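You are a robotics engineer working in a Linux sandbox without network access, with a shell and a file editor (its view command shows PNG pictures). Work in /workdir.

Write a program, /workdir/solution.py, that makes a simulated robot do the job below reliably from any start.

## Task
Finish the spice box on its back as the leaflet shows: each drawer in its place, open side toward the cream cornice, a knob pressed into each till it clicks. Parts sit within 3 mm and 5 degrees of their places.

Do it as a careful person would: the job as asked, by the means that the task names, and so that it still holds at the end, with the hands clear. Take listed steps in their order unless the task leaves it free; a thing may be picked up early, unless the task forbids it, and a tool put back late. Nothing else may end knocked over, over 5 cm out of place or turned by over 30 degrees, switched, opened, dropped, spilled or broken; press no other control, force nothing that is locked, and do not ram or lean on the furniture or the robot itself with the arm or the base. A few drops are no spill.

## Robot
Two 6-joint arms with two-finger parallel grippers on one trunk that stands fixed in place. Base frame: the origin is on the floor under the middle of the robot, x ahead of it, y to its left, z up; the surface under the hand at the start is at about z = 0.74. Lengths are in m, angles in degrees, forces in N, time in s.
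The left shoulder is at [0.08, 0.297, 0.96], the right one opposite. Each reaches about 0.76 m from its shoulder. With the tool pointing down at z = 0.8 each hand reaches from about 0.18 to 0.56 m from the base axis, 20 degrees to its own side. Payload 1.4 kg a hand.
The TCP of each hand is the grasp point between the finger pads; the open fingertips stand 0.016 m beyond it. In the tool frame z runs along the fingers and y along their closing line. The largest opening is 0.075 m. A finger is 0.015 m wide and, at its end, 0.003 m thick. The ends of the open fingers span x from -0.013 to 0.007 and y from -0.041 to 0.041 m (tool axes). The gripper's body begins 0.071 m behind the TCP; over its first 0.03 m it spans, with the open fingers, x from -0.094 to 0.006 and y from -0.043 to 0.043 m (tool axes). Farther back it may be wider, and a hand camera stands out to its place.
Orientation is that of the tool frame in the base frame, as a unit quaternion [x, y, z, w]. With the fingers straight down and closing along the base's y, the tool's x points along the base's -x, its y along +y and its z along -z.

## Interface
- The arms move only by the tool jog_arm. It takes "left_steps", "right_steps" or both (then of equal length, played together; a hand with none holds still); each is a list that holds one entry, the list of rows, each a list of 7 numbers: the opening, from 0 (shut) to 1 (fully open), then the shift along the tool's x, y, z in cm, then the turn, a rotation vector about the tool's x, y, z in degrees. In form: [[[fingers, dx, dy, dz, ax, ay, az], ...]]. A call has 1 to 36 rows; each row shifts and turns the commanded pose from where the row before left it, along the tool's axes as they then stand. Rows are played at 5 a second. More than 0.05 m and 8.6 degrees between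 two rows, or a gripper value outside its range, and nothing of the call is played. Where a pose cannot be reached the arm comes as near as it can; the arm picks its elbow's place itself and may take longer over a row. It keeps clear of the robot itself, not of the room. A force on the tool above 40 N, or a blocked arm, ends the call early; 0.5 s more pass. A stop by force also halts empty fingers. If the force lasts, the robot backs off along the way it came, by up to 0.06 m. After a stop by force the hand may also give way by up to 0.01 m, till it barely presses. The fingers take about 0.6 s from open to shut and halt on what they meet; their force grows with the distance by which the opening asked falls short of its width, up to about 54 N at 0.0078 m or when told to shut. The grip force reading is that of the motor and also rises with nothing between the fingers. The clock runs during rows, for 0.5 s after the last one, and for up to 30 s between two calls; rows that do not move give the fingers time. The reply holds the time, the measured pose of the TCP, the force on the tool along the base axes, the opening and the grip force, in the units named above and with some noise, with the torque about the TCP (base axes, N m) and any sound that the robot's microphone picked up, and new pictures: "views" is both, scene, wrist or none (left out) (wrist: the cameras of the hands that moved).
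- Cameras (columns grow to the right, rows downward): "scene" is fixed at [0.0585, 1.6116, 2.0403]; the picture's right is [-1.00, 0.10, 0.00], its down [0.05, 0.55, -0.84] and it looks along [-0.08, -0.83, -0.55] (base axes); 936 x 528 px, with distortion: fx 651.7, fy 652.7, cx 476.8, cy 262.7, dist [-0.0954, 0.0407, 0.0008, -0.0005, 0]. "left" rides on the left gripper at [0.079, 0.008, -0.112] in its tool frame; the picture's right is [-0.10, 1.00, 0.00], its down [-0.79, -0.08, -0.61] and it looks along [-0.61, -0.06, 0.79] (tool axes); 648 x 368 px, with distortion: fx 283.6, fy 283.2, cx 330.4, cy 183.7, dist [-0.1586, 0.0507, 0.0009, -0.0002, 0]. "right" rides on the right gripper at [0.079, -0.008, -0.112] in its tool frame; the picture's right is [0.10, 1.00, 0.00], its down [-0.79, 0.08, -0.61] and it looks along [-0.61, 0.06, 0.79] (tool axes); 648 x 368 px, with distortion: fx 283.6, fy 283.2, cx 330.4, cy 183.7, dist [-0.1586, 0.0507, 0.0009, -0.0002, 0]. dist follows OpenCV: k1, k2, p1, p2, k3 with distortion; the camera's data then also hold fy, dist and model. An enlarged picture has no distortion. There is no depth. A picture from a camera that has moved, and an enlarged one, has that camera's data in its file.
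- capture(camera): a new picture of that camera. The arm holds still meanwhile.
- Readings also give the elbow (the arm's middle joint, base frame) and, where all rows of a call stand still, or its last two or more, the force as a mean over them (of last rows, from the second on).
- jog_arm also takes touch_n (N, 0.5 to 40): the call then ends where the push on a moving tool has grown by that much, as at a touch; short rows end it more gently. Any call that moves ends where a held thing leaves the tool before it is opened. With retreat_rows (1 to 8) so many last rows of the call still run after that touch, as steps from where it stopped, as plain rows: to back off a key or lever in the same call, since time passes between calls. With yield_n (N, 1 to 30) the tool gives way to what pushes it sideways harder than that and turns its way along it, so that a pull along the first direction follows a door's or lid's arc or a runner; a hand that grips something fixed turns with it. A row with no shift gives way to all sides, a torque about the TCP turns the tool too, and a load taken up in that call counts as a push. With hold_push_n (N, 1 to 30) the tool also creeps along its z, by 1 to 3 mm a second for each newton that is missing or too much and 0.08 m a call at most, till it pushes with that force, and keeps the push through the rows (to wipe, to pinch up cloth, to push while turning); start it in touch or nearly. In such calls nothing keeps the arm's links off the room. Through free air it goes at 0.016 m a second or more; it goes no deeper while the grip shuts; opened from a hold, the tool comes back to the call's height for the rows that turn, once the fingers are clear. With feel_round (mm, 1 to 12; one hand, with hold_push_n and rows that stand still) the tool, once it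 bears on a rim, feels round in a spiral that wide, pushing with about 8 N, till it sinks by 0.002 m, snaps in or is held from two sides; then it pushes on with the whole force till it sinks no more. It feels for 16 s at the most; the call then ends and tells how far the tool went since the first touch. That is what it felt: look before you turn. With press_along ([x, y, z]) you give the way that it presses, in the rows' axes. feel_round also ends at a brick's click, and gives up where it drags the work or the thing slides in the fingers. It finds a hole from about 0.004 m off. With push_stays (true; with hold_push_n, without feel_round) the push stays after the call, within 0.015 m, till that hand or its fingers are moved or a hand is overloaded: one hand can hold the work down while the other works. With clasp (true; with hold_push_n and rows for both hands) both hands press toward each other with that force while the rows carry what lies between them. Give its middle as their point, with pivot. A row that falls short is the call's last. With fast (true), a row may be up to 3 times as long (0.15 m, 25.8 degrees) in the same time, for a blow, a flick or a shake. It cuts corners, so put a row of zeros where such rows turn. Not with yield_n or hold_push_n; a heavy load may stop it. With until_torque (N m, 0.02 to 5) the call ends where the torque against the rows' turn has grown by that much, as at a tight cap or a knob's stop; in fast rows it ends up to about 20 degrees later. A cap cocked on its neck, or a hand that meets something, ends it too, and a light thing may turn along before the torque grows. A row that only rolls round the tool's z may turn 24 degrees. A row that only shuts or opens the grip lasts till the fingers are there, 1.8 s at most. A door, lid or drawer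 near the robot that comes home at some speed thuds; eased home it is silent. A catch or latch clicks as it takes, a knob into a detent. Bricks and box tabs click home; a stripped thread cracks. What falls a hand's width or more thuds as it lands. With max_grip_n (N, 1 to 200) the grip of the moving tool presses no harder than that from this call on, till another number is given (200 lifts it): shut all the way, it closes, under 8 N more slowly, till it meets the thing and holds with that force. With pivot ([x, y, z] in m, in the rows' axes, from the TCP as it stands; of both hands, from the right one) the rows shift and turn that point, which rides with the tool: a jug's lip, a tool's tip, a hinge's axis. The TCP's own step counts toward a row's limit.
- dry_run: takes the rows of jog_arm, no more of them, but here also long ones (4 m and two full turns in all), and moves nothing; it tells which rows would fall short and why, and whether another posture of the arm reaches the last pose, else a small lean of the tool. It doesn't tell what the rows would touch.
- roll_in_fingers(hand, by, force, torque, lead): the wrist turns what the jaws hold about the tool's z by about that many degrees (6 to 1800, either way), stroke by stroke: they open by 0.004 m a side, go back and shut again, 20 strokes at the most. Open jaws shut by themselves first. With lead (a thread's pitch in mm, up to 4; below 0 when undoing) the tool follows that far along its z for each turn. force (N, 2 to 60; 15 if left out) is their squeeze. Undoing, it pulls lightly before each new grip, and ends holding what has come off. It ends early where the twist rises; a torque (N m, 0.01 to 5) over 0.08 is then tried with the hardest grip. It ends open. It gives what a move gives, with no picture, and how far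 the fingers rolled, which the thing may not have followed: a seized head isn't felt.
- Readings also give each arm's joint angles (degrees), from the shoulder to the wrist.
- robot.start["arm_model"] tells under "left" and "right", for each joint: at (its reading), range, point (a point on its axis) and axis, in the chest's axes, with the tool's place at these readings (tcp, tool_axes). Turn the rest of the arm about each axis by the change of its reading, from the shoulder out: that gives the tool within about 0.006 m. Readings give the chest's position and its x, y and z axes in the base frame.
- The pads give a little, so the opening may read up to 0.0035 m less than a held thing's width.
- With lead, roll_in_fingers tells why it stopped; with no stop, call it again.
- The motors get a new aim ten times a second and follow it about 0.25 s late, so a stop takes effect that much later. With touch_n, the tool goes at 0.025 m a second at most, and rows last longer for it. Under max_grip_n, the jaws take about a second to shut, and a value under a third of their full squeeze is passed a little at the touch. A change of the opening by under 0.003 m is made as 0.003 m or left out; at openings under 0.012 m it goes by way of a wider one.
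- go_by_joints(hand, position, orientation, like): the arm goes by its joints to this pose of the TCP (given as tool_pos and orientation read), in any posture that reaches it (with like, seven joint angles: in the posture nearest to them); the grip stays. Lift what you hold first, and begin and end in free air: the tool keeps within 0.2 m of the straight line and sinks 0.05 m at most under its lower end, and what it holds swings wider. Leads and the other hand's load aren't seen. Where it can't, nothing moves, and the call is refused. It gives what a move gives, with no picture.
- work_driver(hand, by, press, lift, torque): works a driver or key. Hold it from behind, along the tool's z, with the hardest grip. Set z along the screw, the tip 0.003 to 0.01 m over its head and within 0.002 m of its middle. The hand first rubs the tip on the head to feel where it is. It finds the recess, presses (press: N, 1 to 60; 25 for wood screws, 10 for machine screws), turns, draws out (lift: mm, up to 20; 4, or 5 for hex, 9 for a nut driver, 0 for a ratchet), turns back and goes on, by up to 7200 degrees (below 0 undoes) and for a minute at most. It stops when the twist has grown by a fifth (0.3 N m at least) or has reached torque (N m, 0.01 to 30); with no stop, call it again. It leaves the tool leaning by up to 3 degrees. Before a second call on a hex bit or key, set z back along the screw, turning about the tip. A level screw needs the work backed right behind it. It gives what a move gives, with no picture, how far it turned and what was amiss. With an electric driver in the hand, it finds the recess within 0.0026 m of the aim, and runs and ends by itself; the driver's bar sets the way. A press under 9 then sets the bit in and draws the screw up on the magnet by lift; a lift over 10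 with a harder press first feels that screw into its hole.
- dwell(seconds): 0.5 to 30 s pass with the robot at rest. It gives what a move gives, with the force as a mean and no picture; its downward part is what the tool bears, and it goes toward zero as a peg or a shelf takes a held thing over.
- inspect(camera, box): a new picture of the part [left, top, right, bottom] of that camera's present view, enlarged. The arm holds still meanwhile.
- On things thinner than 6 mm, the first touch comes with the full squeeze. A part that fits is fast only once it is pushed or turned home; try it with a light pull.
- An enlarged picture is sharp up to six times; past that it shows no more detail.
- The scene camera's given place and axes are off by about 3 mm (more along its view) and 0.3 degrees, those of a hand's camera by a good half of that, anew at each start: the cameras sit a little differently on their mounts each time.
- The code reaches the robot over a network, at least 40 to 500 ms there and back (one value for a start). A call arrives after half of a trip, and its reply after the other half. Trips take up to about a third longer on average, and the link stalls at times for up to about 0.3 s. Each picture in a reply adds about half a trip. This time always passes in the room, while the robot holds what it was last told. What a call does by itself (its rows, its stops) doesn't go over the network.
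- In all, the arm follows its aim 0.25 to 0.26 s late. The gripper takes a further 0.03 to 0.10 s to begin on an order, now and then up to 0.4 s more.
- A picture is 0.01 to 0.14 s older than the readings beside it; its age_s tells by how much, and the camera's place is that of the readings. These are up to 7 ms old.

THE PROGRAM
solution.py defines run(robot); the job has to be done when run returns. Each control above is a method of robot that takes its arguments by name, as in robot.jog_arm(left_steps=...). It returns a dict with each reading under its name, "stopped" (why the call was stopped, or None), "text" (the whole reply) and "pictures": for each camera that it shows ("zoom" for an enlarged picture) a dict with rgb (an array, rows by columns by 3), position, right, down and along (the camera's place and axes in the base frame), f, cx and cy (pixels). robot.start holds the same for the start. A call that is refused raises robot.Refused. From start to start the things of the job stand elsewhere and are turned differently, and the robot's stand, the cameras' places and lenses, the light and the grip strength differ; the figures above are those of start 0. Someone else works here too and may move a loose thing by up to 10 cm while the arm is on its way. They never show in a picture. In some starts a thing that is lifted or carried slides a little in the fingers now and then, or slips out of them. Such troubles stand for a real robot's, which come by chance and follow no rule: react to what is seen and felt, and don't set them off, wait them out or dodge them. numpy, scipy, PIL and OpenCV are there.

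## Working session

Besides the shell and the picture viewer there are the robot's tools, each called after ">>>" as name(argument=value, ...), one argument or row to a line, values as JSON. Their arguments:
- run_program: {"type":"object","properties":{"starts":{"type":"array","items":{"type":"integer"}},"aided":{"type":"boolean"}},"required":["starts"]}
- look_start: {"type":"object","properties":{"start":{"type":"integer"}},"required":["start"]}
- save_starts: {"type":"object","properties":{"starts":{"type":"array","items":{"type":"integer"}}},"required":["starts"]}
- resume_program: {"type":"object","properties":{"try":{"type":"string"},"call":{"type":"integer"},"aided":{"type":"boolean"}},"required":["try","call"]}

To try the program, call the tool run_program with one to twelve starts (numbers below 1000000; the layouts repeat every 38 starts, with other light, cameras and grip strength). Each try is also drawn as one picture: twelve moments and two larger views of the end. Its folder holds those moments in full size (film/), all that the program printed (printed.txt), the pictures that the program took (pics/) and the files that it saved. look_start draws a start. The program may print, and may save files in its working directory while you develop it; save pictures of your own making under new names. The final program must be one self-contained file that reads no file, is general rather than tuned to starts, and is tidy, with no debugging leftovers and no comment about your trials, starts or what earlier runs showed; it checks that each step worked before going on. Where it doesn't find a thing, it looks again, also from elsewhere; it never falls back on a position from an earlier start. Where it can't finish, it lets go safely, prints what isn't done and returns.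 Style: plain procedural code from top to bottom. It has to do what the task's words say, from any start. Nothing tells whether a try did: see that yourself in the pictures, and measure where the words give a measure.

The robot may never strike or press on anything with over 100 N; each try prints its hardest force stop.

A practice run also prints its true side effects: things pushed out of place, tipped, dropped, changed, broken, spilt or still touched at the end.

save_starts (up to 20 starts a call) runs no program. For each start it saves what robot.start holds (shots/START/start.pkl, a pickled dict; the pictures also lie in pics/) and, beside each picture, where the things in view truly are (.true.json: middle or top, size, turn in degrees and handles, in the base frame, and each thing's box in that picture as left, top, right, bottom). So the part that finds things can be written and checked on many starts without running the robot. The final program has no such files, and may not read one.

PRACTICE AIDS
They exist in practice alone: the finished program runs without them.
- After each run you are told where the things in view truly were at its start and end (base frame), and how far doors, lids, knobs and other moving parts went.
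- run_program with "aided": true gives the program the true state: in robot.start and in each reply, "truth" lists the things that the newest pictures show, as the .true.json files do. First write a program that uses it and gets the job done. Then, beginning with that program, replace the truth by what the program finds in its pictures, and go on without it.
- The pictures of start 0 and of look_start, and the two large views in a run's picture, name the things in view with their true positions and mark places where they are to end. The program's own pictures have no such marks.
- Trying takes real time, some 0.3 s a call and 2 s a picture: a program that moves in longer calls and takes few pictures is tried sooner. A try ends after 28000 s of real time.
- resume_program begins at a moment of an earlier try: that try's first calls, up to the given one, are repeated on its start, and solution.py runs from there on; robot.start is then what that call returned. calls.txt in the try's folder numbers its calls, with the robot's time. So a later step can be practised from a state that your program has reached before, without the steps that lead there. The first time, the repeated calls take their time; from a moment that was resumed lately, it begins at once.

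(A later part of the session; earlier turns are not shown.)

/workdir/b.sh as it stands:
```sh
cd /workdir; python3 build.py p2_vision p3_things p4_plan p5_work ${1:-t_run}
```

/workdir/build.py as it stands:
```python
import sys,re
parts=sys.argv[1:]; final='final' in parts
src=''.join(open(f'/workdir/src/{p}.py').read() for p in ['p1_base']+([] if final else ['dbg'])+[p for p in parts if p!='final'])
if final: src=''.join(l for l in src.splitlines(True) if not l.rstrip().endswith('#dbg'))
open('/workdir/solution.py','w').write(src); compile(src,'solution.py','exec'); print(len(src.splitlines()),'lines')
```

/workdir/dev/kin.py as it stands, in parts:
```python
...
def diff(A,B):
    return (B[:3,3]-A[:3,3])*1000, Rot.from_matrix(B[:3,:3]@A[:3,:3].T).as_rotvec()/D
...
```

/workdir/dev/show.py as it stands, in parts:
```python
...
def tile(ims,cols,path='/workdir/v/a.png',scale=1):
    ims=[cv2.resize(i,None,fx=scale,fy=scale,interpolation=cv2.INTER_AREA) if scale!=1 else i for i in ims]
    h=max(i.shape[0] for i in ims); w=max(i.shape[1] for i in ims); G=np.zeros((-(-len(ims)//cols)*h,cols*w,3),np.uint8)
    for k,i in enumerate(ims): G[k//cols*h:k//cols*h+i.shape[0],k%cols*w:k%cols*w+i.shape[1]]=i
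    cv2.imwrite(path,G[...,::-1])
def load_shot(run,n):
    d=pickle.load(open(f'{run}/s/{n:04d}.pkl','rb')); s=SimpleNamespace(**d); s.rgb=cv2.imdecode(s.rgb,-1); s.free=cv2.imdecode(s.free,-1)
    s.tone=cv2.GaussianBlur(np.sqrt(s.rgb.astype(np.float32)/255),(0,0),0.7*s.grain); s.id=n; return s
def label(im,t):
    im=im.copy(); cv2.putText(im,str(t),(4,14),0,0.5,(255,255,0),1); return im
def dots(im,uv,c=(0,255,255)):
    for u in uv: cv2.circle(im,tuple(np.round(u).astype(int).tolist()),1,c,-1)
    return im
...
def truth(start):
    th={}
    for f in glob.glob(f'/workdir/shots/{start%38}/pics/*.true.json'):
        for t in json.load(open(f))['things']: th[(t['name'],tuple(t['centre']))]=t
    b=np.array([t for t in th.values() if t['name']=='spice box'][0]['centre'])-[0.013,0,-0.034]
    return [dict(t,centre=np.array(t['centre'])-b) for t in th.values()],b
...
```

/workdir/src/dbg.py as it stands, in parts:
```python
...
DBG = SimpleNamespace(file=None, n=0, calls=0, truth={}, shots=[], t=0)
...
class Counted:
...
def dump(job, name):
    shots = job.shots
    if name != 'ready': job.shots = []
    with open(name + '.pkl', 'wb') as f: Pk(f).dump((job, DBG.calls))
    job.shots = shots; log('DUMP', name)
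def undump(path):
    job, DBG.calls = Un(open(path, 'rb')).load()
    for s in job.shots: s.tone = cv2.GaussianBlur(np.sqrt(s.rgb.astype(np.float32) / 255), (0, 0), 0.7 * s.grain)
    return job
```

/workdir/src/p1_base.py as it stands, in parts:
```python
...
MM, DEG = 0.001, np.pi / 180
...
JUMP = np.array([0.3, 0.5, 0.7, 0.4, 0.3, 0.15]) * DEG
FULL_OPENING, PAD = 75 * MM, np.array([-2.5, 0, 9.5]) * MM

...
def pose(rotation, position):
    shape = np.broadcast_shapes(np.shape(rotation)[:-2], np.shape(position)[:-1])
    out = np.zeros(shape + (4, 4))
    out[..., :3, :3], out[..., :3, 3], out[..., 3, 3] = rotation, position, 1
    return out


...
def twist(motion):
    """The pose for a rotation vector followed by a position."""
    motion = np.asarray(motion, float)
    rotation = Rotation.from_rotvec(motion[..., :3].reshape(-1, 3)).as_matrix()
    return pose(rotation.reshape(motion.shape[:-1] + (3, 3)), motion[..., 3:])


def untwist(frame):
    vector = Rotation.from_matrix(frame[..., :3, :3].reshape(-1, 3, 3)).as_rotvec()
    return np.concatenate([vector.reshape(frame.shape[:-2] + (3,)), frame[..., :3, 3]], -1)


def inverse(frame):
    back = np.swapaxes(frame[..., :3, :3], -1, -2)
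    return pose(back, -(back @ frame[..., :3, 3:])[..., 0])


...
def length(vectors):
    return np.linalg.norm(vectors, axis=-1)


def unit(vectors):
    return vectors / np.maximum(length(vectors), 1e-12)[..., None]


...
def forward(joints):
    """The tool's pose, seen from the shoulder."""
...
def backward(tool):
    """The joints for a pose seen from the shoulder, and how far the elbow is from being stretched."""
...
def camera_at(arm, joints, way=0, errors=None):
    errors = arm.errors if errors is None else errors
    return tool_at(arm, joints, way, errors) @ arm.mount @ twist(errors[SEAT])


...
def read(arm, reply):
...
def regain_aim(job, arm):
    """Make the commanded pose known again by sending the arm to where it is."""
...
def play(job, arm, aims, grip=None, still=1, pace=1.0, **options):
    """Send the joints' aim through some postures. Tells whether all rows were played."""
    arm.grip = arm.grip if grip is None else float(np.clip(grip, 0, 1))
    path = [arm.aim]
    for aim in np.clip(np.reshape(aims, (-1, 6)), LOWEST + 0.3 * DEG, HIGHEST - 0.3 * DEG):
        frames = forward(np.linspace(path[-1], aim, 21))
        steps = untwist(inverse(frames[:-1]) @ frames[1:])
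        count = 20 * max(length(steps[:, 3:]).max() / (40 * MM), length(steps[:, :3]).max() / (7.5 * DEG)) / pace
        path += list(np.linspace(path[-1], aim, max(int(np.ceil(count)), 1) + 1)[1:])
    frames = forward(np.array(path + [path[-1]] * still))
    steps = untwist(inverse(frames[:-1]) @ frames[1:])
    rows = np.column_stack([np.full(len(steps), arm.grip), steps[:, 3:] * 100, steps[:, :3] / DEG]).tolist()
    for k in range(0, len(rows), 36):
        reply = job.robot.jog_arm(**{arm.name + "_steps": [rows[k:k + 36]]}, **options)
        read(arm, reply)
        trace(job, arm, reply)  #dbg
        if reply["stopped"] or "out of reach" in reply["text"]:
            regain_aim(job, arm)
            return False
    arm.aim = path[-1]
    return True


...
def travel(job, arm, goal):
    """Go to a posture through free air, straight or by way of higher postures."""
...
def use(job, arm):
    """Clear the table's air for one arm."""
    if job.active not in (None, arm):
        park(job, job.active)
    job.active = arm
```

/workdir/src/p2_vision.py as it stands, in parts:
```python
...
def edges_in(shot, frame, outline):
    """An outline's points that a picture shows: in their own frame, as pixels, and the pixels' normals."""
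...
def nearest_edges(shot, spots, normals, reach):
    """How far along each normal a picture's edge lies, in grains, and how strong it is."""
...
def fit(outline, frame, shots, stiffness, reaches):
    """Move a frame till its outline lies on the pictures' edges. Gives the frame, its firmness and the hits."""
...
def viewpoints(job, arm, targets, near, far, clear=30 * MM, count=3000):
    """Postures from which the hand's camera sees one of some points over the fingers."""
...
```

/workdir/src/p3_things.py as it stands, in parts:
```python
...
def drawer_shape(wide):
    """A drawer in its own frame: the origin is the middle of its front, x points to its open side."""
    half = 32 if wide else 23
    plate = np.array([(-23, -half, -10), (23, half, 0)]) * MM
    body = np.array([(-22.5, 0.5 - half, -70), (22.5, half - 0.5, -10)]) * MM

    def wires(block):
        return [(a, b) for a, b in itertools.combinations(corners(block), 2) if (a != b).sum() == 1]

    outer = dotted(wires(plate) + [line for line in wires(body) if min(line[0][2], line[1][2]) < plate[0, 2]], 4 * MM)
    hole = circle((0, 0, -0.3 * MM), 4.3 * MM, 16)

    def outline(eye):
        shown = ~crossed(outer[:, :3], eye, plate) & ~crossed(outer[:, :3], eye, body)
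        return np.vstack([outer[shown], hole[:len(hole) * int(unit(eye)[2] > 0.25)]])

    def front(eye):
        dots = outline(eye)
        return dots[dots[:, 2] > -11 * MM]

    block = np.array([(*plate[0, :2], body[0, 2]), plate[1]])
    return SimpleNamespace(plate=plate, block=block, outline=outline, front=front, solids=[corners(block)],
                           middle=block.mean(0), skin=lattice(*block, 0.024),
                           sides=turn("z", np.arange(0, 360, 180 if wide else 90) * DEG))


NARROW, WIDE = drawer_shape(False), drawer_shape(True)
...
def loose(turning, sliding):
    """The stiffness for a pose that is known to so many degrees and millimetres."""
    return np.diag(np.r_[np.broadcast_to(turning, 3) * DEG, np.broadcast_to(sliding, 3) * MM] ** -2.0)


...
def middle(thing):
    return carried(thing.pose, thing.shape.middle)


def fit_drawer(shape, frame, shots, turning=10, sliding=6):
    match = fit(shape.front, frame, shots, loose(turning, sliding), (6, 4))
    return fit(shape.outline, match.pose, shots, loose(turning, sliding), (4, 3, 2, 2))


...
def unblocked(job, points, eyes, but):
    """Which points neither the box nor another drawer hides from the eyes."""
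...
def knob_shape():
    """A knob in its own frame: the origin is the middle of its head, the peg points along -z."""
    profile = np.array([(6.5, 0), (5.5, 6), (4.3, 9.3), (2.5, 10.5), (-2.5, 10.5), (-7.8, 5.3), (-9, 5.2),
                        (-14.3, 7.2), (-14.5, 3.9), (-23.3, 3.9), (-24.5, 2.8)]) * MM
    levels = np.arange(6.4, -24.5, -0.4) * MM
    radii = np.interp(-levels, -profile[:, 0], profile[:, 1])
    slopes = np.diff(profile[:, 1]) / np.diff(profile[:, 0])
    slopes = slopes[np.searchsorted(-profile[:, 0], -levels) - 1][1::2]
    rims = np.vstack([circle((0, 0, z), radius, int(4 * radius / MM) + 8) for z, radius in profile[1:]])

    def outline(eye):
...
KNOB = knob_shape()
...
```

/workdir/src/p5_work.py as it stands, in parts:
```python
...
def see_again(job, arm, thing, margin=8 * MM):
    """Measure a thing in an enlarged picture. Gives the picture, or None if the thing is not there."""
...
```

```bash
cd /workdir/dev; cat > rnd.py <<'E'
from show import *
job=undump('../runs/009_start1/ready.pkl'); arm=job.arms[1]
base = np.array([38, 36, 64, 62, 18, -40]) * DEG
s = np.array([1, 1, 1, -1, 1, 1]); lead = np.array([0.3, 1.2, 0.7, -1.6, 1.05, 0.85]) * DEG
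print(arm.trail/DEG)
away = base - s * 1.5 * DEG + np.where(s > 0, arm.trail[0], arm.trail[1])
def rows(n):
    path=[base+lead]
    for aim in np.vstack([away, away, away, np.linspace(away, base + lead, n + 1)[1:]]):
        frames = forward(np.linspace(path[-1], aim, 21))
        steps = untwist(inverse(frames[:-1]) @ frames[1:])
        count = 20 * max(length(steps[:, 3:]).max() / (40 * MM), length(steps[:, :3]).max() / (7.5 * DEG))
        path += list(np.linspace(path[-1], aim, max(int(np.ceil(count)), 1) + 1)[1:])
    frames = forward(np.array(path)); return untwist(inverse(frames[:-1]) @ frames[1:])
F=forward(base+lead)
for n in (3,20):
    st=rows(n); print(st[[0,1,-1]]/np.r_[[DEG]*3,[MM]*3])
    for dc,dd in itertools.product((1,2,3,9),(1,2,9)):
        r=np.c_[np.round(st[:,:3]/DEG,dd)*DEG,np.round(st[:,3:]*100,dc)/100]
        G=F.copy()
        for x in r: G=G@twist(x)
        print(n,dc,dd,(G-F)[:3,3]/MM,(base+lead-backward(G)[0])/DEG)
E
python3 rnd.py; head -c 600 ../runs/012_start1/calls.txt
```

```text
[[-0.27 -1.25 -0.92 -1.55 -1.11 -0.82]
 [ 0.5   1.27  0.9   1.13  1.11  0.91]]
[[  2.72   0.12  -1.09   0.31  -9.1  -24.19]
 [  2.72   0.22  -1.05   1.5   -9.11 -24.28]
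 [ -1.81  -0.07   0.73  -0.2    6.69  15.86]]
3 1 1 [-0.98  1.08 -0.41] [-0.16  0.14 -0.35  0.34 -0.02 -0.18]
3 1 2 [-0.97  1.02 -0.45] [-0.18  0.07 -0.22  0.22  0.06 -0.17]
3 1 9 [-0.98  1.03 -0.44] [-0.18  0.06 -0.2   0.2   0.05 -0.18]
3 2 1 [-0.04  0.03  0.06] [ 0.02  0.09 -0.16  0.14 -0.07 -0.  ]
3 2 2 [-0.03 -0.02  0.03] [-0.    0.02 -0.03  0.01  0.01  0.  ]
3 2 9 [-0.03 -0.02  0.03] [-0.    0.01 -0.01  0.    0.   -0.  ]
3 3 1 [-0.    0.05  0.03] [ 0.02  0.08 -0.14  0.14 -0.07 -0.  ]
3 3 2 [ 0. -0. -0.] [-0.    0.01 -0.02  0.01  0.01  0.01]
3 3 9 [ 0. -0. -0.] [ 0. -0. -0.  0. -0.  0.]
3 9 1 [-0.    0.05  0.03] [ 0.02  0.08 -0.14  0.14 -0.07 -0.  ]
3 9 2 [ 0. -0. -0.] [-0.    0.01 -0.02  0.01  0.01  0.01]
3 9 9 [ 0. -0.  0.] [ 0.  0. -0. -0.  0.  0.]
[[  2.72   0.12  -1.09   0.31  -9.1  -24.19]
 [  2.72   0.22  -1.05   1.5   -9.11 -24.28]
 [ -0.27  -0.01   0.11   0.01   0.97   2.39]]
20 1 1 [-1.69 -4.31  6.28] [ 0.37  0.26  1.09 -2.13 -0.37  0.67]
20 1 2 [-1.45 -4.2   6.23] [ 0.29  0.97 -0.15 -0.89 -0.06  0.29]
20 1 9 [-1.46 -4.19  6.24] [ 0.3   0.94 -0.1  -0.94 -0.09  0.31]
20 2 1 [-0.83 -0.1   0.01] [ 0.02 -0.54  0.96 -1.08 -0.27  0.32]
20 2 2 [-0.55  0.03 -0.03] [-0.06  0.15 -0.26  0.15  0.05 -0.06]
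20 2 9 [-0.57  0.03 -0.02] [-0.05  0.12 -0.21  0.1   0.01 -0.05]
20 3 1 [-0.22 -0.14  0.03] [ 0.07 -0.68  1.19 -1.19 -0.28  0.37]
20 3 2 [ 0.06 -0.01 -0.01] [-0.    0.02 -0.04  0.04  0.03 -0.01]
20 3 9 [ 0.05 -0.01 -0.  ] [ 0.   -0.01  0.01 -0.01 -0.    0.  ]
20 9 1 [-0.27 -0.13  0.03] [ 0.07 -0.67  1.18 -1.19 -0.28  0.36]
20 9 2 [ 0.01 -0.   -0.01] [-0.01  0.03 -0.05  0.05  0.03 -0.02]
20 9 9 [ 0. -0. -0.] [ 0.  0. -0.  0.  0.  0.]
1 0.9 s go_by_joints
2 1.9 s go_by_joints
3 5.8 s jog_arm
4 8.2 s jog_arm
5 8.5 s capture
6 13.7 s jog_arm
7 14.0 s capture
8 19.7 s jog_arm
9 19.9 s capture
10 23.7 s jog_arm
11 24.0 s capture
12 30.6 s jog_arm
13 30.8 s capture
14 35.3 s jog_arm
15 35.5 s capture
16 40.5 s jog_arm
17 40.9 s capture
18 44.7 s jog_arm
19 44.9 s capture
20 48.0 s jog_arm
21 48.2 s capture
22 53.3 s jog_arm
23 53.5 s capture
24 57.5 s jog_arm
25 57.8 s capture
26 62.0 s jog_arm
27 62.2 s capture
28 65.8 s jog_arm
29 66.1 s capture
30 69.5 s jog_arm
31 69.8 s capture
32 73.8 s jog_arm
33 74.0 s capture
34 79.0 s 
```

```bash
cd /workdir; python3 - <<'E'
import re
p='src/p1_base.py'; s=open(p).read()
old=s[s.index("    frames = forward(np.array(path + [path[-1]] * still))"):s.index("    for k in range(0, len(rows), 36):")]
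new='''    commanded, rows = forward(arm.aim), []
    for frame in forward(np.array(path))[1:]:
        step = np.round(untwist(inverse(commanded) @ frame) / ROW_UNITS, 2)
        commanded = commanded @ twist(step * ROW_UNITS)
        rows.append([arm.grip, *np.roll(step, 3).tolist()])
    rows += [[arm.grip] + [0.0] * 6] * still
'''
s=s.replace(old,new).replace("    arm.aim = path[-1]\n","    arm.aim = backward(commanded)[0]\n")
s=s.replace("FULL_OPENING, PAD =","ROW_UNITS = np.r_[[DEG] * 3, [10 * MM] * 3]\nFULL_OPENING, PAD =")
open(p,'w').write(s)
p='src/p3_things.py'; s=open(p).read()
s=s.replace("plate = np.array([(-23, -half, -10), (23, half, 0)]) * MM","plate = np.array([(-23, -half, -12), (23, half, 0)]) * MM")
s=s.replace("body = np.array([(-22.5, 0.5 - half, -70), (22.5, half - 0.5, -10)]) * MM","body = np.array([(-23, -half, -70), (23, half, -12)]) * MM")
s=s.replace("4.3 * MM, 16)","4.7 * MM, 16)").replace("dots[:, 2] > -11 * MM","dots[:, 2] > -13 * MM")
open(p,'w').write(s)
E
cat > src/t_meas.py <<'E'


def run(robot):
    robot = Counted(robot)
    job = undump('/workdir/runs/009_start1/ready.pkl')
    job.robot = robot
    for arm in job.arms:
        read(arm, robot.start)
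        regain_aim(job, arm)
    arm = job.arms[0]
    use(job, arm)
    out = []
    for thing in [job.drawers[5], job.drawers[3], job.knobs[0], job.knobs[1]]:
        postures = viewpoints(job, arm, middle(thing), 0.13, 0.2, 15 * MM, 12000)
        if not len(postures): continue
        eyes = unit(camera_at(arm, postures)[:, :3, 3] - middle(thing))
        ok = unblocked(job, middle(thing), camera_at(arm, postures)[:, :3, 3], thing)
        postures, eyes = postures[ok], eyes[ok]
        chosen = [eyes[:, 2].argmax()]
        for k in range(5):
            chosen.append(np.min([length(eyes - eyes[c]) for c in chosen], 0).argmax())
        for c in chosen:
            travel(job, arm, postures[c])
            shot = see_again(job, arm, thing, 4 * MM)
            out.append((DBG.calls, thing.name, thing.pose.copy()))
    pickle.dump(out, open('meas.pkl', 'wb'))
E
bash b.sh t_meas
```

```text
1614 lines
```

>>> resume_program(
  try="009_start1",
  call=68,
)

```text
start 1: the program ran to its end; ended at 292 s after 51 calls; force stops 0; side effects: none; picture: runs/013_start1/film.png
truly, at the start (base frame, m): blue spice drawer middle [0.531, -0.234, 0.784], turned 167.0 degrees; teal spice drawer middle [0.362, 0.311, 0.784], turned 46.0 degrees; green spice drawer middle [0.314, -0.371, 0.784], turned 21.0 degrees; yellow spice drawer middle [0.259, 0.282, 0.784], turned -35.0 degrees; purple spice drawer middle [0.489, -0.326, 0.784], turned -114.0 degrees; orange spice drawer middle [0.453, 0.161, 0.784], turned 91.0 degrees; cream spice drawer middle [0.469, 0.349, 0.784], turned -62.0 degrees; wooden peg knob middle [0.349, 0.138, 0.758], turned 32.0 degrees; wooden peg knob middle [0.363, -0.226, 0.758], turned 53.0 degrees; wooden peg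 knob middle [0.222, -0.117, 0.758], turned 152.0 degrees; wooden peg knob middle [0.58, 0.081, 0.749], turned -117.0 degrees; wooden peg knob middle [0.237, -0.061, 0.758], turned -151.0 degrees; wooden peg knob middle [0.26, -0.257, 0.758], turned -178.0 degrees; wooden peg knob middle [0.426, -0.393, 0.758], turned 82.0 degrees; spice box middle [0.428, -0.028, 0.791], turned -90.0 degrees; spice box work board middle [0.385, -0.028, 0.75], turned -90.0 degrees
truly, at the end (base frame, m): blue spice drawer middle [0.531, -0.234, 0.784], turned 167.0 degrees; teal spice drawer middle [0.362, 0.311, 0.784], turned 46.0 degrees; green spice drawer middle [0.314, -0.371, 0.784], turned 21.0 degrees; yellow spice drawer middle [0.254, 0.282, 0.784], turned -43.0 degrees; purple spice drawer middle [0.489, -0.326, 0.784], turned -114.0 degrees; orange spice drawer middle [0.453, 0.161, 0.784], turned 91.0 degrees; cream spice drawer middle [0.469, 0.349, 0.784], turned -62.0 degrees; wooden peg knob middle [0.349, 0.138, 0.758], turned 32.0 degrees; wooden peg knob middle [0.363, -0.226, 0.758], turned 53.0 degrees; wooden peg knob middle [0.222, -0.117, 0.758], turned 152.0 degrees; wooden peg knob middle [0.58, 0.081, 0.749], turned -117.0 degrees; wooden peg knob middle [0.237, -0.061, 0.758], turned -151.0 degrees; wooden peg knob middle [0.26, -0.257, 0.758], turned -178.0 degrees; wooden peg knob middle [0.426, -0.393, 0.758], turned 82.0 degrees; spice box work board middle [0.385, -0.028, 0.75], turned -90.0 degrees; spice box middle [0.428, -0.028, 0.791], turned -90.0 degrees
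```

```bash
cd /workdir; cat runs/013_start1/log.txt; cd dev; python3 - <<'E'
from show import *
o=pickle.load(open('../runs/013_start1/meas.pkl','rb'))
tile([label(load_shot('../runs/013_start1',n).rgb,n) for n,_,_ in o],4,scale=0.6)
E
```

```text
[73]   see orange zoom 1.4 hits 58 share 0.83 [ 0.35 -1.82  0.83 -3.97 -0.29 -1.28] [ 41.89 188.95  -7.12]
[75]   see orange zoom 1.8 hits 112 share 0.73 [-0.07  0.76 -0.48  3.2   0.82 -0.1 ] [ 38.69 188.07  -7.17]
[77]   see orange zoom 1.8 hits 91 share 0.63 [-0.37  0.13 -2.18 -1.26 -6.89  2.15] [ 39.91 194.97  -5.03]
[77]   tight route 0.011058957540837789 0.019076284021139145
[79]   see orange zoom 1.7 hits 52 share 0.31 [  5.2    2.53  -4.59  -4.75 -10.52  -6.26] [ 45.   205.37 -11.23]
[81]   see orange zoom 1.7 hits 61 share 0.36 [ 2.5   1.15  4.89 -1.88  2.87  1.84] [ 41.7  192.03  -3.21]
[83]   see orange zoom 1.7 hits 52 share 0.32 [ 0.37  2.18  2.1   6.61 -7.94  9.34] [ 33.56 203.06   4.35]
[85]   see yellow zoom 1.2 hits 50 share 0.83 [ 1.65 -0.46  0.16  0.1  -0.68 -1.84] [-156.04  309.79   -7.8 ]
[87]   see yellow zoom 1.8 hits 109 share 0.78 [-1.73  0.65  0.1   1.34 -0.35  1.33] [-154.95  310.65   -6.46]
[89]   see yellow zoom 1.6 hits 102 share 0.70 [ 0.4  -0.18  0.16 -1.91  1.59 -0.35] [-157.36  310.     -6.81]
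[91]   see yellow zoom 1.6 hits 94 share 0.69 [ 0.05  0.02  0.17  2.06 -0.16 -0.16] [-156.04  311.6    -6.96]
[93]   see yellow zoom 2.0 hits 62 share 0.41 [-0.08  0.35 -7.63 -1.95  1.17  0.68] [-158.11  310.66   -6.29]
[95]   see yellow zoom 1.3 hits 79 share 0.68 [-0.03 -0.13 -0.93 -1.46  0.52 -0.07] [-159.49  309.94   -6.34]
[97]   see knob zoom 4.1 hits 102 share 0.78 [-0.74  2.98  0.    2.19  1.07  0.58] [-75.32 166.67 -62.46]
[97]   tight route 0.03420664665487312 -0.0030479715205729008
[99]   see knob zoom 4.8 hits 59 share 0.73 [-0.31 -2.73 -0.04 -3.39 -2.95 -0.69] [-75.7  163.71 -65.89]
[99]   tight route 0.03678420807691178 -0.007027044426649809
[101]   see knob zoom 3.3 hits 91 share 0.66 [-3.59  1.37  0.02  0.52  4.39 -0.48] [-75.   168.1  -65.53]
[101]   tight route 0.011962175220251087 0.023037824779748917
[103]   see knob zoom 3.7 hits 60 share 0.82 [ 4.9  -2.44 -0.06 -0.47 -2.89  0.86] [-76.19 165.29 -65.69]
[103]   tight route 0.012079737756399513 0.018604621291160583
[105]   see knob zoom 5.5 hits 97 share 0.69 [ 1.45 -3.34 -0.01 -0.07 -0.08 -0.71] [-75.52 165.2  -65.92]
[107]   see knob zoom 4.1 hits 80 share 0.71 [-1.74  5.43 -0.    2.   -0.21  0.33] [-75.5  164.98 -63.89]
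[109]   see knob zoom 5.2 hits 96 share 0.70 [ 0.48  4.32  0.01  1.92 -0.61  1.32] [-187.99  -96.71  -62.74]
[111]   see knob zoom 5.1 hits 94 share 0.75 [-2.83 -6.44 -0.03 -3.98  0.14 -0.43] [-187.41  -97.41  -66.63]
[113]   see knob zoom 3.8 hits 27 share 0.39 [60.8  -1.89  9.63  2.54  0.52  0.28] [-188.2   -97.51  -64.14]
[115]   see knob zoom 3.4 hits 0 share 0.00 [0. 0. 0. 0. 0. 0.] [-187.41  -97.41  -66.63]
[117]   see knob zoom 4.7 hits 48 share 0.38 [ 2.64 -1.94 -0.    3.59  0.68 -1.63] [-189.35  -95.74  -63.55]
[119]   see knob zoom 3.5 hits 102 share 0.73 [-4.11 -6.67 -0.04  0.46  2.77 -0.82] [-190.3   -97.88  -66.61]
```

View /workdir/v/a.png

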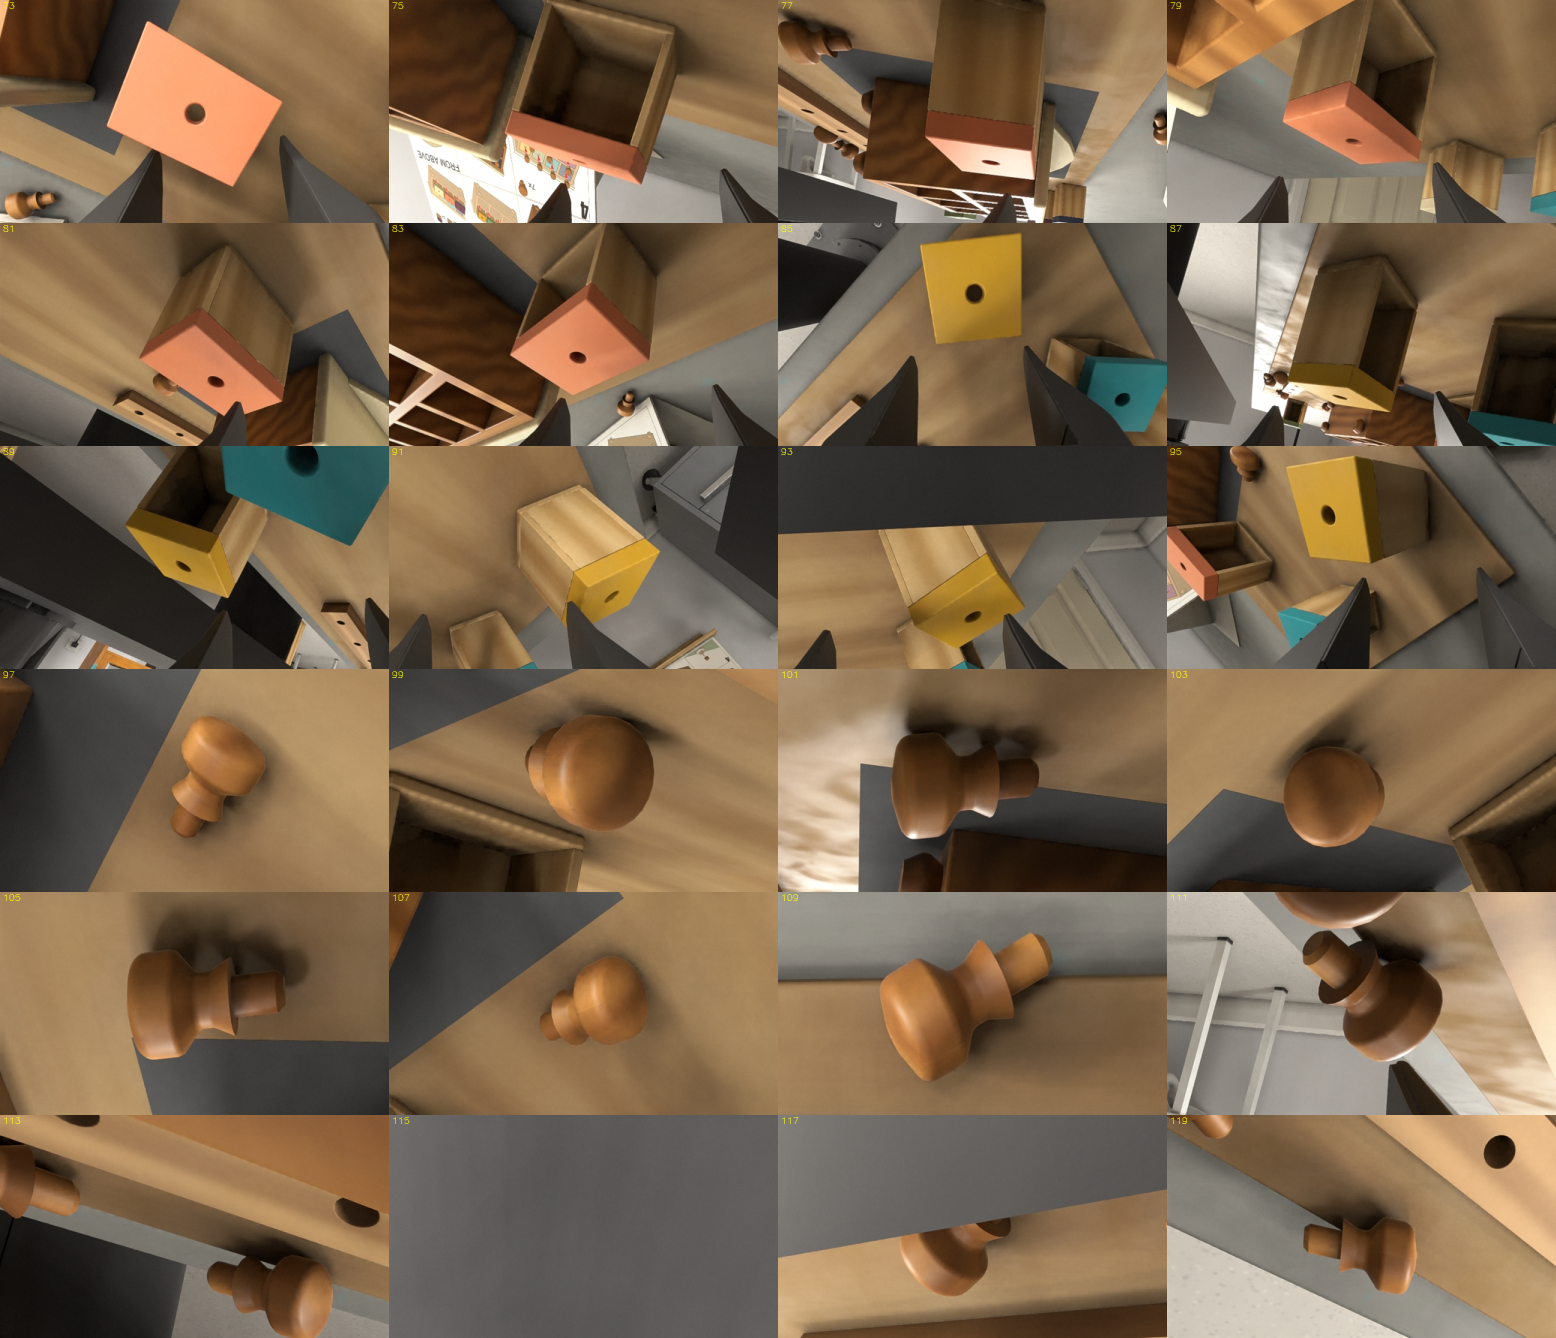

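```bash
cd /workdir/dev; python3 - <<'E'
from show import *
th,b=truth(1)
for t in th: print(t['name'],t.get('size'),t['centre'],t.get('tilt'))
E
cat > dims.py <<'E'
from show import *
from scipy.optimize import least_squares
run='../runs/013_start1'
o=pickle.load(open(run+'/meas.pkl','rb'))
def ov(s,frame,outline,k=2):
    im=cv2.resize(s.rgb,None,fx=k,fy=k,interpolation=cv2.INTER_CUBIC)
    _,sp,_=edges_in(s,frame,outline)
    dots(im,(sp+0.5)*k-0.5,(0,255,0))
    c=(sp.mean(0)*k).astype(int); x=np.clip(c[0]-350,0,im.shape[1]-700)
    return im[:,x:x+700]
ims=[]
for n,name,P in o:
    if n in (75,77,87,91):
        s=load_shot(run,n); sh=WIDE if name=='orange' else NARROW
        m=fit_drawer(sh,P,[s],5,5); print(n,m.share)
        ims.append(ov(s,m.pose,sh.outline))
tile(ims,2)
E
python3 dims.py
```

```text
blue spice drawer [0.046, 0.046, 0.07] [ 0.12 -0.21 -0.04] 0
teal spice drawer [0.046, 0.046, 0.07] [-0.05  0.34 -0.04] 0
green spice drawer [0.046, 0.046, 0.07] [-0.1  -0.34 -0.04] 0
yellow spice drawer [0.046, 0.046, 0.07] [-0.16  0.31 -0.04] 0
purple spice drawer [0.064, 0.046, 0.07] [ 0.07 -0.3  -0.04] 0
orange spice drawer [0.064, 0.046, 0.07] [ 0.04  0.19 -0.04] 0
cream spice drawer [0.064, 0.046, 0.07] [ 0.05  0.38 -0.04] 0
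wooden peg knob [0.021, 0.021, 0.031] [-0.07  0.17 -0.07] 76
wooden peg knob [0.021, 0.021, 0.031] [-0.05 -0.2  -0.07] 76
wooden peg knob [0.021, 0.021, 0.031] [-0.19 -0.09 -0.07] 76
wooden peg knob [0.021, 0.021, 0.031] [ 0.16  0.11 -0.08] 76
wooden peg knob [0.021, 0.021, 0.031] [-0.18 -0.03 -0.07] 76
wooden peg knob [0.021, 0.021, 0.031] [-0.15 -0.23 -0.07] 76
wooden peg knob [0.021, 0.021, 0.031] [ 0.01 -0.36 -0.07] 76
spice box [0.248, 0.174, 0.084] [ 0.01  0.   -0.03] 0
spice box work board [0.8, 0.33, 0.021] [-0.03  0.   -0.08] 0
75 0.7320261437908496
77 0.6344827586206897
87 0.7841726618705036
91 0.6985294117647058
```

View /workdir/v/a.png

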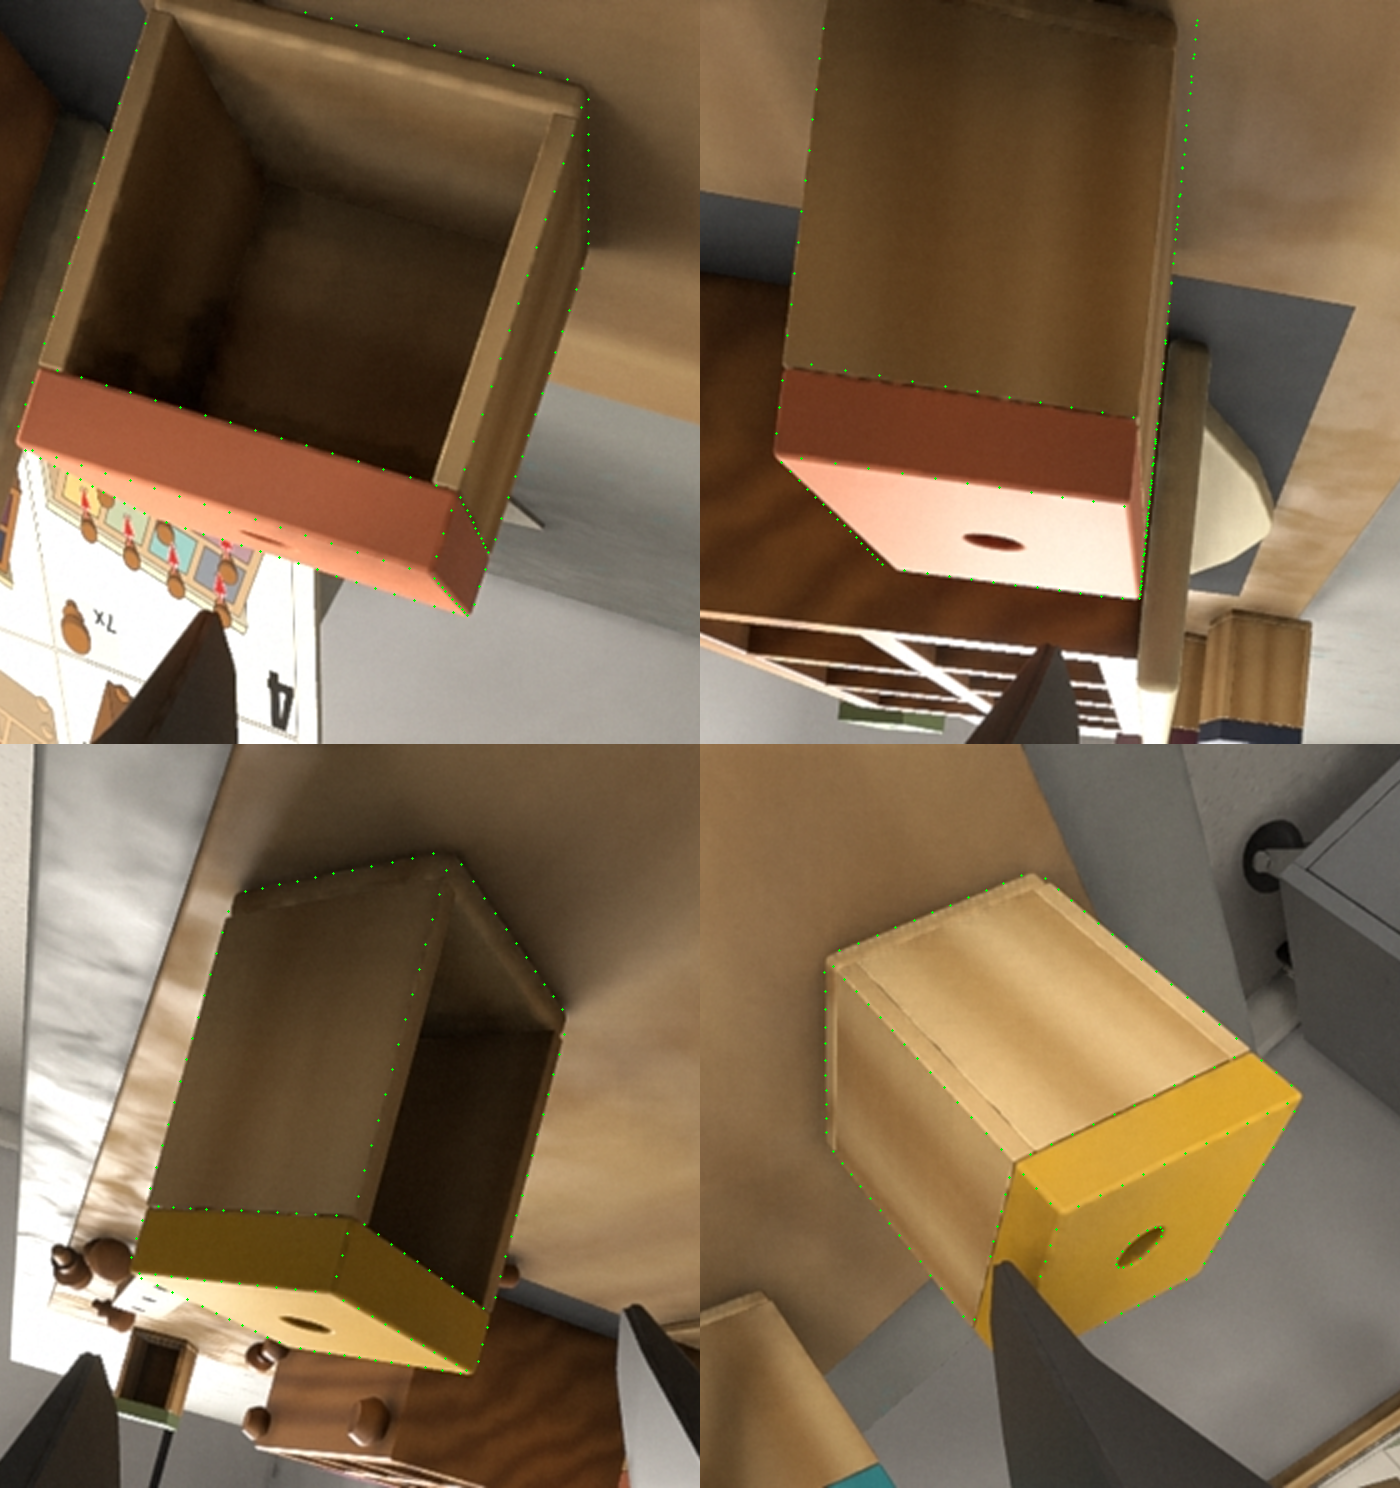

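```bash
cd /workdir/dev; cat > dimk.py <<'E'
from show import *
run='../runs/013_start1'
o=pickle.load(open(run+'/meas.pkl','rb'))
def ov(s,frame,outline,k=2):
    im=cv2.resize(s.rgb,None,fx=k,fy=k,interpolation=cv2.INTER_CUBIC)
    _,sp,_=edges_in(s,frame,outline)
    dots(im,(sp+0.5)*k-0.5,(0,255,0))
    c=(sp.mean(0)*k).astype(int); x=np.clip(c[0]-350,0,im.shape[1]-700); y=np.clip(c[1]-300,0,im.shape[0]-600)
    return im[y:y+600,x:x+700]
ims=[]
for n,name,P in o:
    if n in (101,105,109,111):
        s=load_shot(run,n)
        m=fit(KNOB.outline,P,[s],loose((5,5,0.1),5),(3,2,2)); print(n,m.share)
        ims.append(ov(s,m.pose,KNOB.outline))
tile(ims,2)
E
python3 dimk.py
```

```text
101 0.6617647058823529
105 0.6906474820143885
109 0.7007299270072993
111 0.7479674796747967
```

View /workdir/v/a.png

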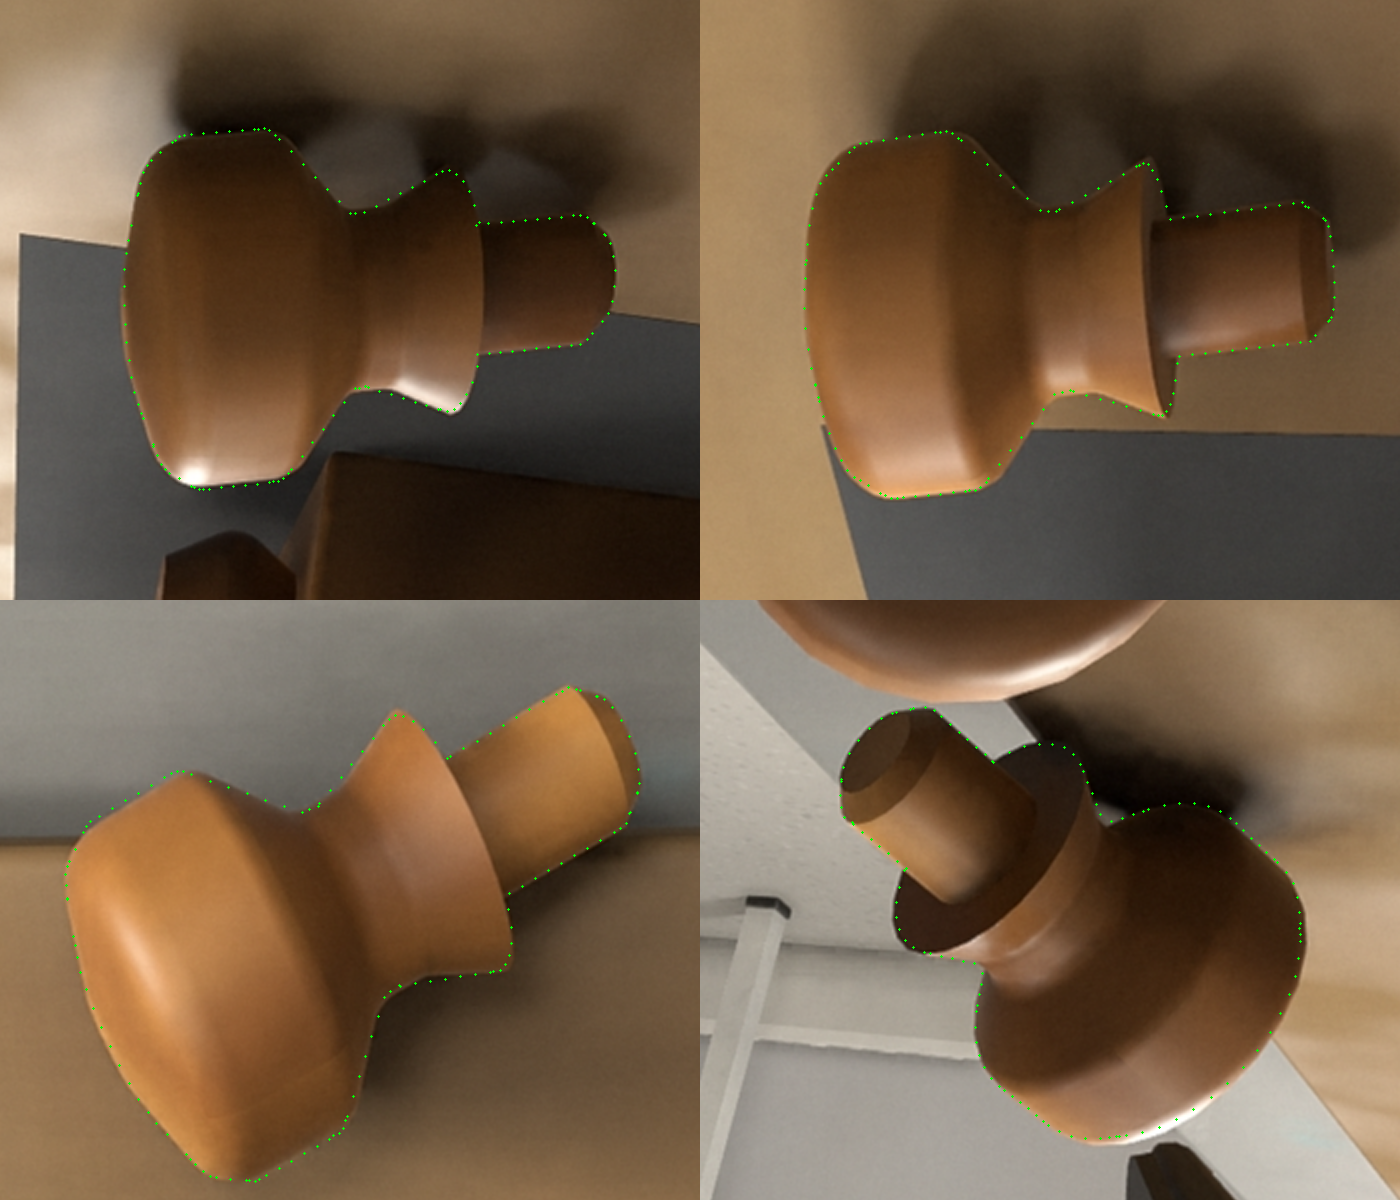

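```bash
cd /workdir/dev; cat > dimk2.py <<'E'
from show import *
import inspect, solution
run='../runs/013_start1'
o=pickle.load(open(run+'/meas.pkl','rb'))
src=inspect.getsource(knob_shape); a=src.index('    profile = '); b=src.index('    levels')
src='def ks(profile):\n'+src[b:]; exec(src,solution.__dict__)
data=[(load_shot(run,n),P) for n,_,P in o if n in (97,99,101,105,107,109,111,119)]
prof=np.array([(6.5, 0), (5.7, 5.5), (4.3, 9.2), (2.6, 10.5), (-2.8, 10.5),(-3.7,9.8), (-7.5, 5.3), (-10, 5.2), (-14.45, 7.45), (-14.5, 3.95), (-23.3, 3.95), (-24.5, 2.8)])
def score(prof,refit=False):
    K=solution.ks(prof*MM); tot=[]
    for i,(s,P) in enumerate(data):
        m=fit(K.outline,P,[s],loose((5,5,0.1),5),(3,2,2) if refit else (2,))
        if refit: data[i]=(s,m.pose)
        _,sp,no=edges_in(s,m.pose,K.outline); g,me=nearest_edges(s,sp,no,2)
        tot.append(np.minimum(g[me>0.015]**2,1))
    return np.concatenate(tot).mean()
best=score(prof,True); print(best)
free=[(0,0),(1,0),(2,0),(2,1),(3,0),(4,0),(5,0),(6,0),(6,1),(7,0),(7,1),(8,1),(9,1),(10,0),(10,1),(11,1),(11,0)]
for step in (0.2,0.1):
  for it in range(2):
    for ij in free:
        for d in (step,-step):
            p=prof.copy(); p[ij]+=d
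            if (np.diff(p[:,0])>=0).any() or p[0,0]<6.41 or p[-1,0]>-24.45: continue
            sc=score(p)
            if sc<best: best,prof=sc,p; break
    best=score(prof,True); print(best,prof.round(2).tolist())
E
python3 dimk2.py
```

```text
0.23082420032437972
0.15345969829260533 [[6.7, 0.0], [5.7, 5.5], [4.5, 9.4], [2.6, 10.5], [-2.6, 10.5], [-3.9, 9.8], [-7.7, 5.5], [-10.0, 5.4], [-14.45, 7.45], [-14.5, 3.95], [-23.1, 3.95], [-24.5, 2.8]]
0.13541290109393803 [[6.9, 0.0], [5.9, 5.5], [4.7, 9.4], [2.8, 10.5], [-2.8, 10.5], [-3.9, 9.8], [-7.5, 5.7], [-10.2, 5.4], [-14.45, 7.45], [-14.5, 3.95], [-23.1, 3.95], [-24.5, 2.8]]
0.12177834250563033 [[7.0, 0.0], [6.0, 5.5], [4.6, 9.5], [2.9, 10.5], [-2.8, 10.5], [-4.0, 9.8], [-7.4, 5.7], [-10.2, 5.5], [-14.45, 7.45], [-14.5, 3.95], [-23.1, 3.95], [-24.5, 2.7]]
0.11519885785199077 [[7.0, 0.0], [6.1, 5.5], [4.6, 9.6], [2.9, 10.5], [-2.9, 10.5], [-4.0, 9.8], [-7.3, 5.7], [-10.2, 5.5], [-14.45, 7.55], [-14.5, 4.05], [-23.1, 3.95], [-24.5, 2.7]]
```

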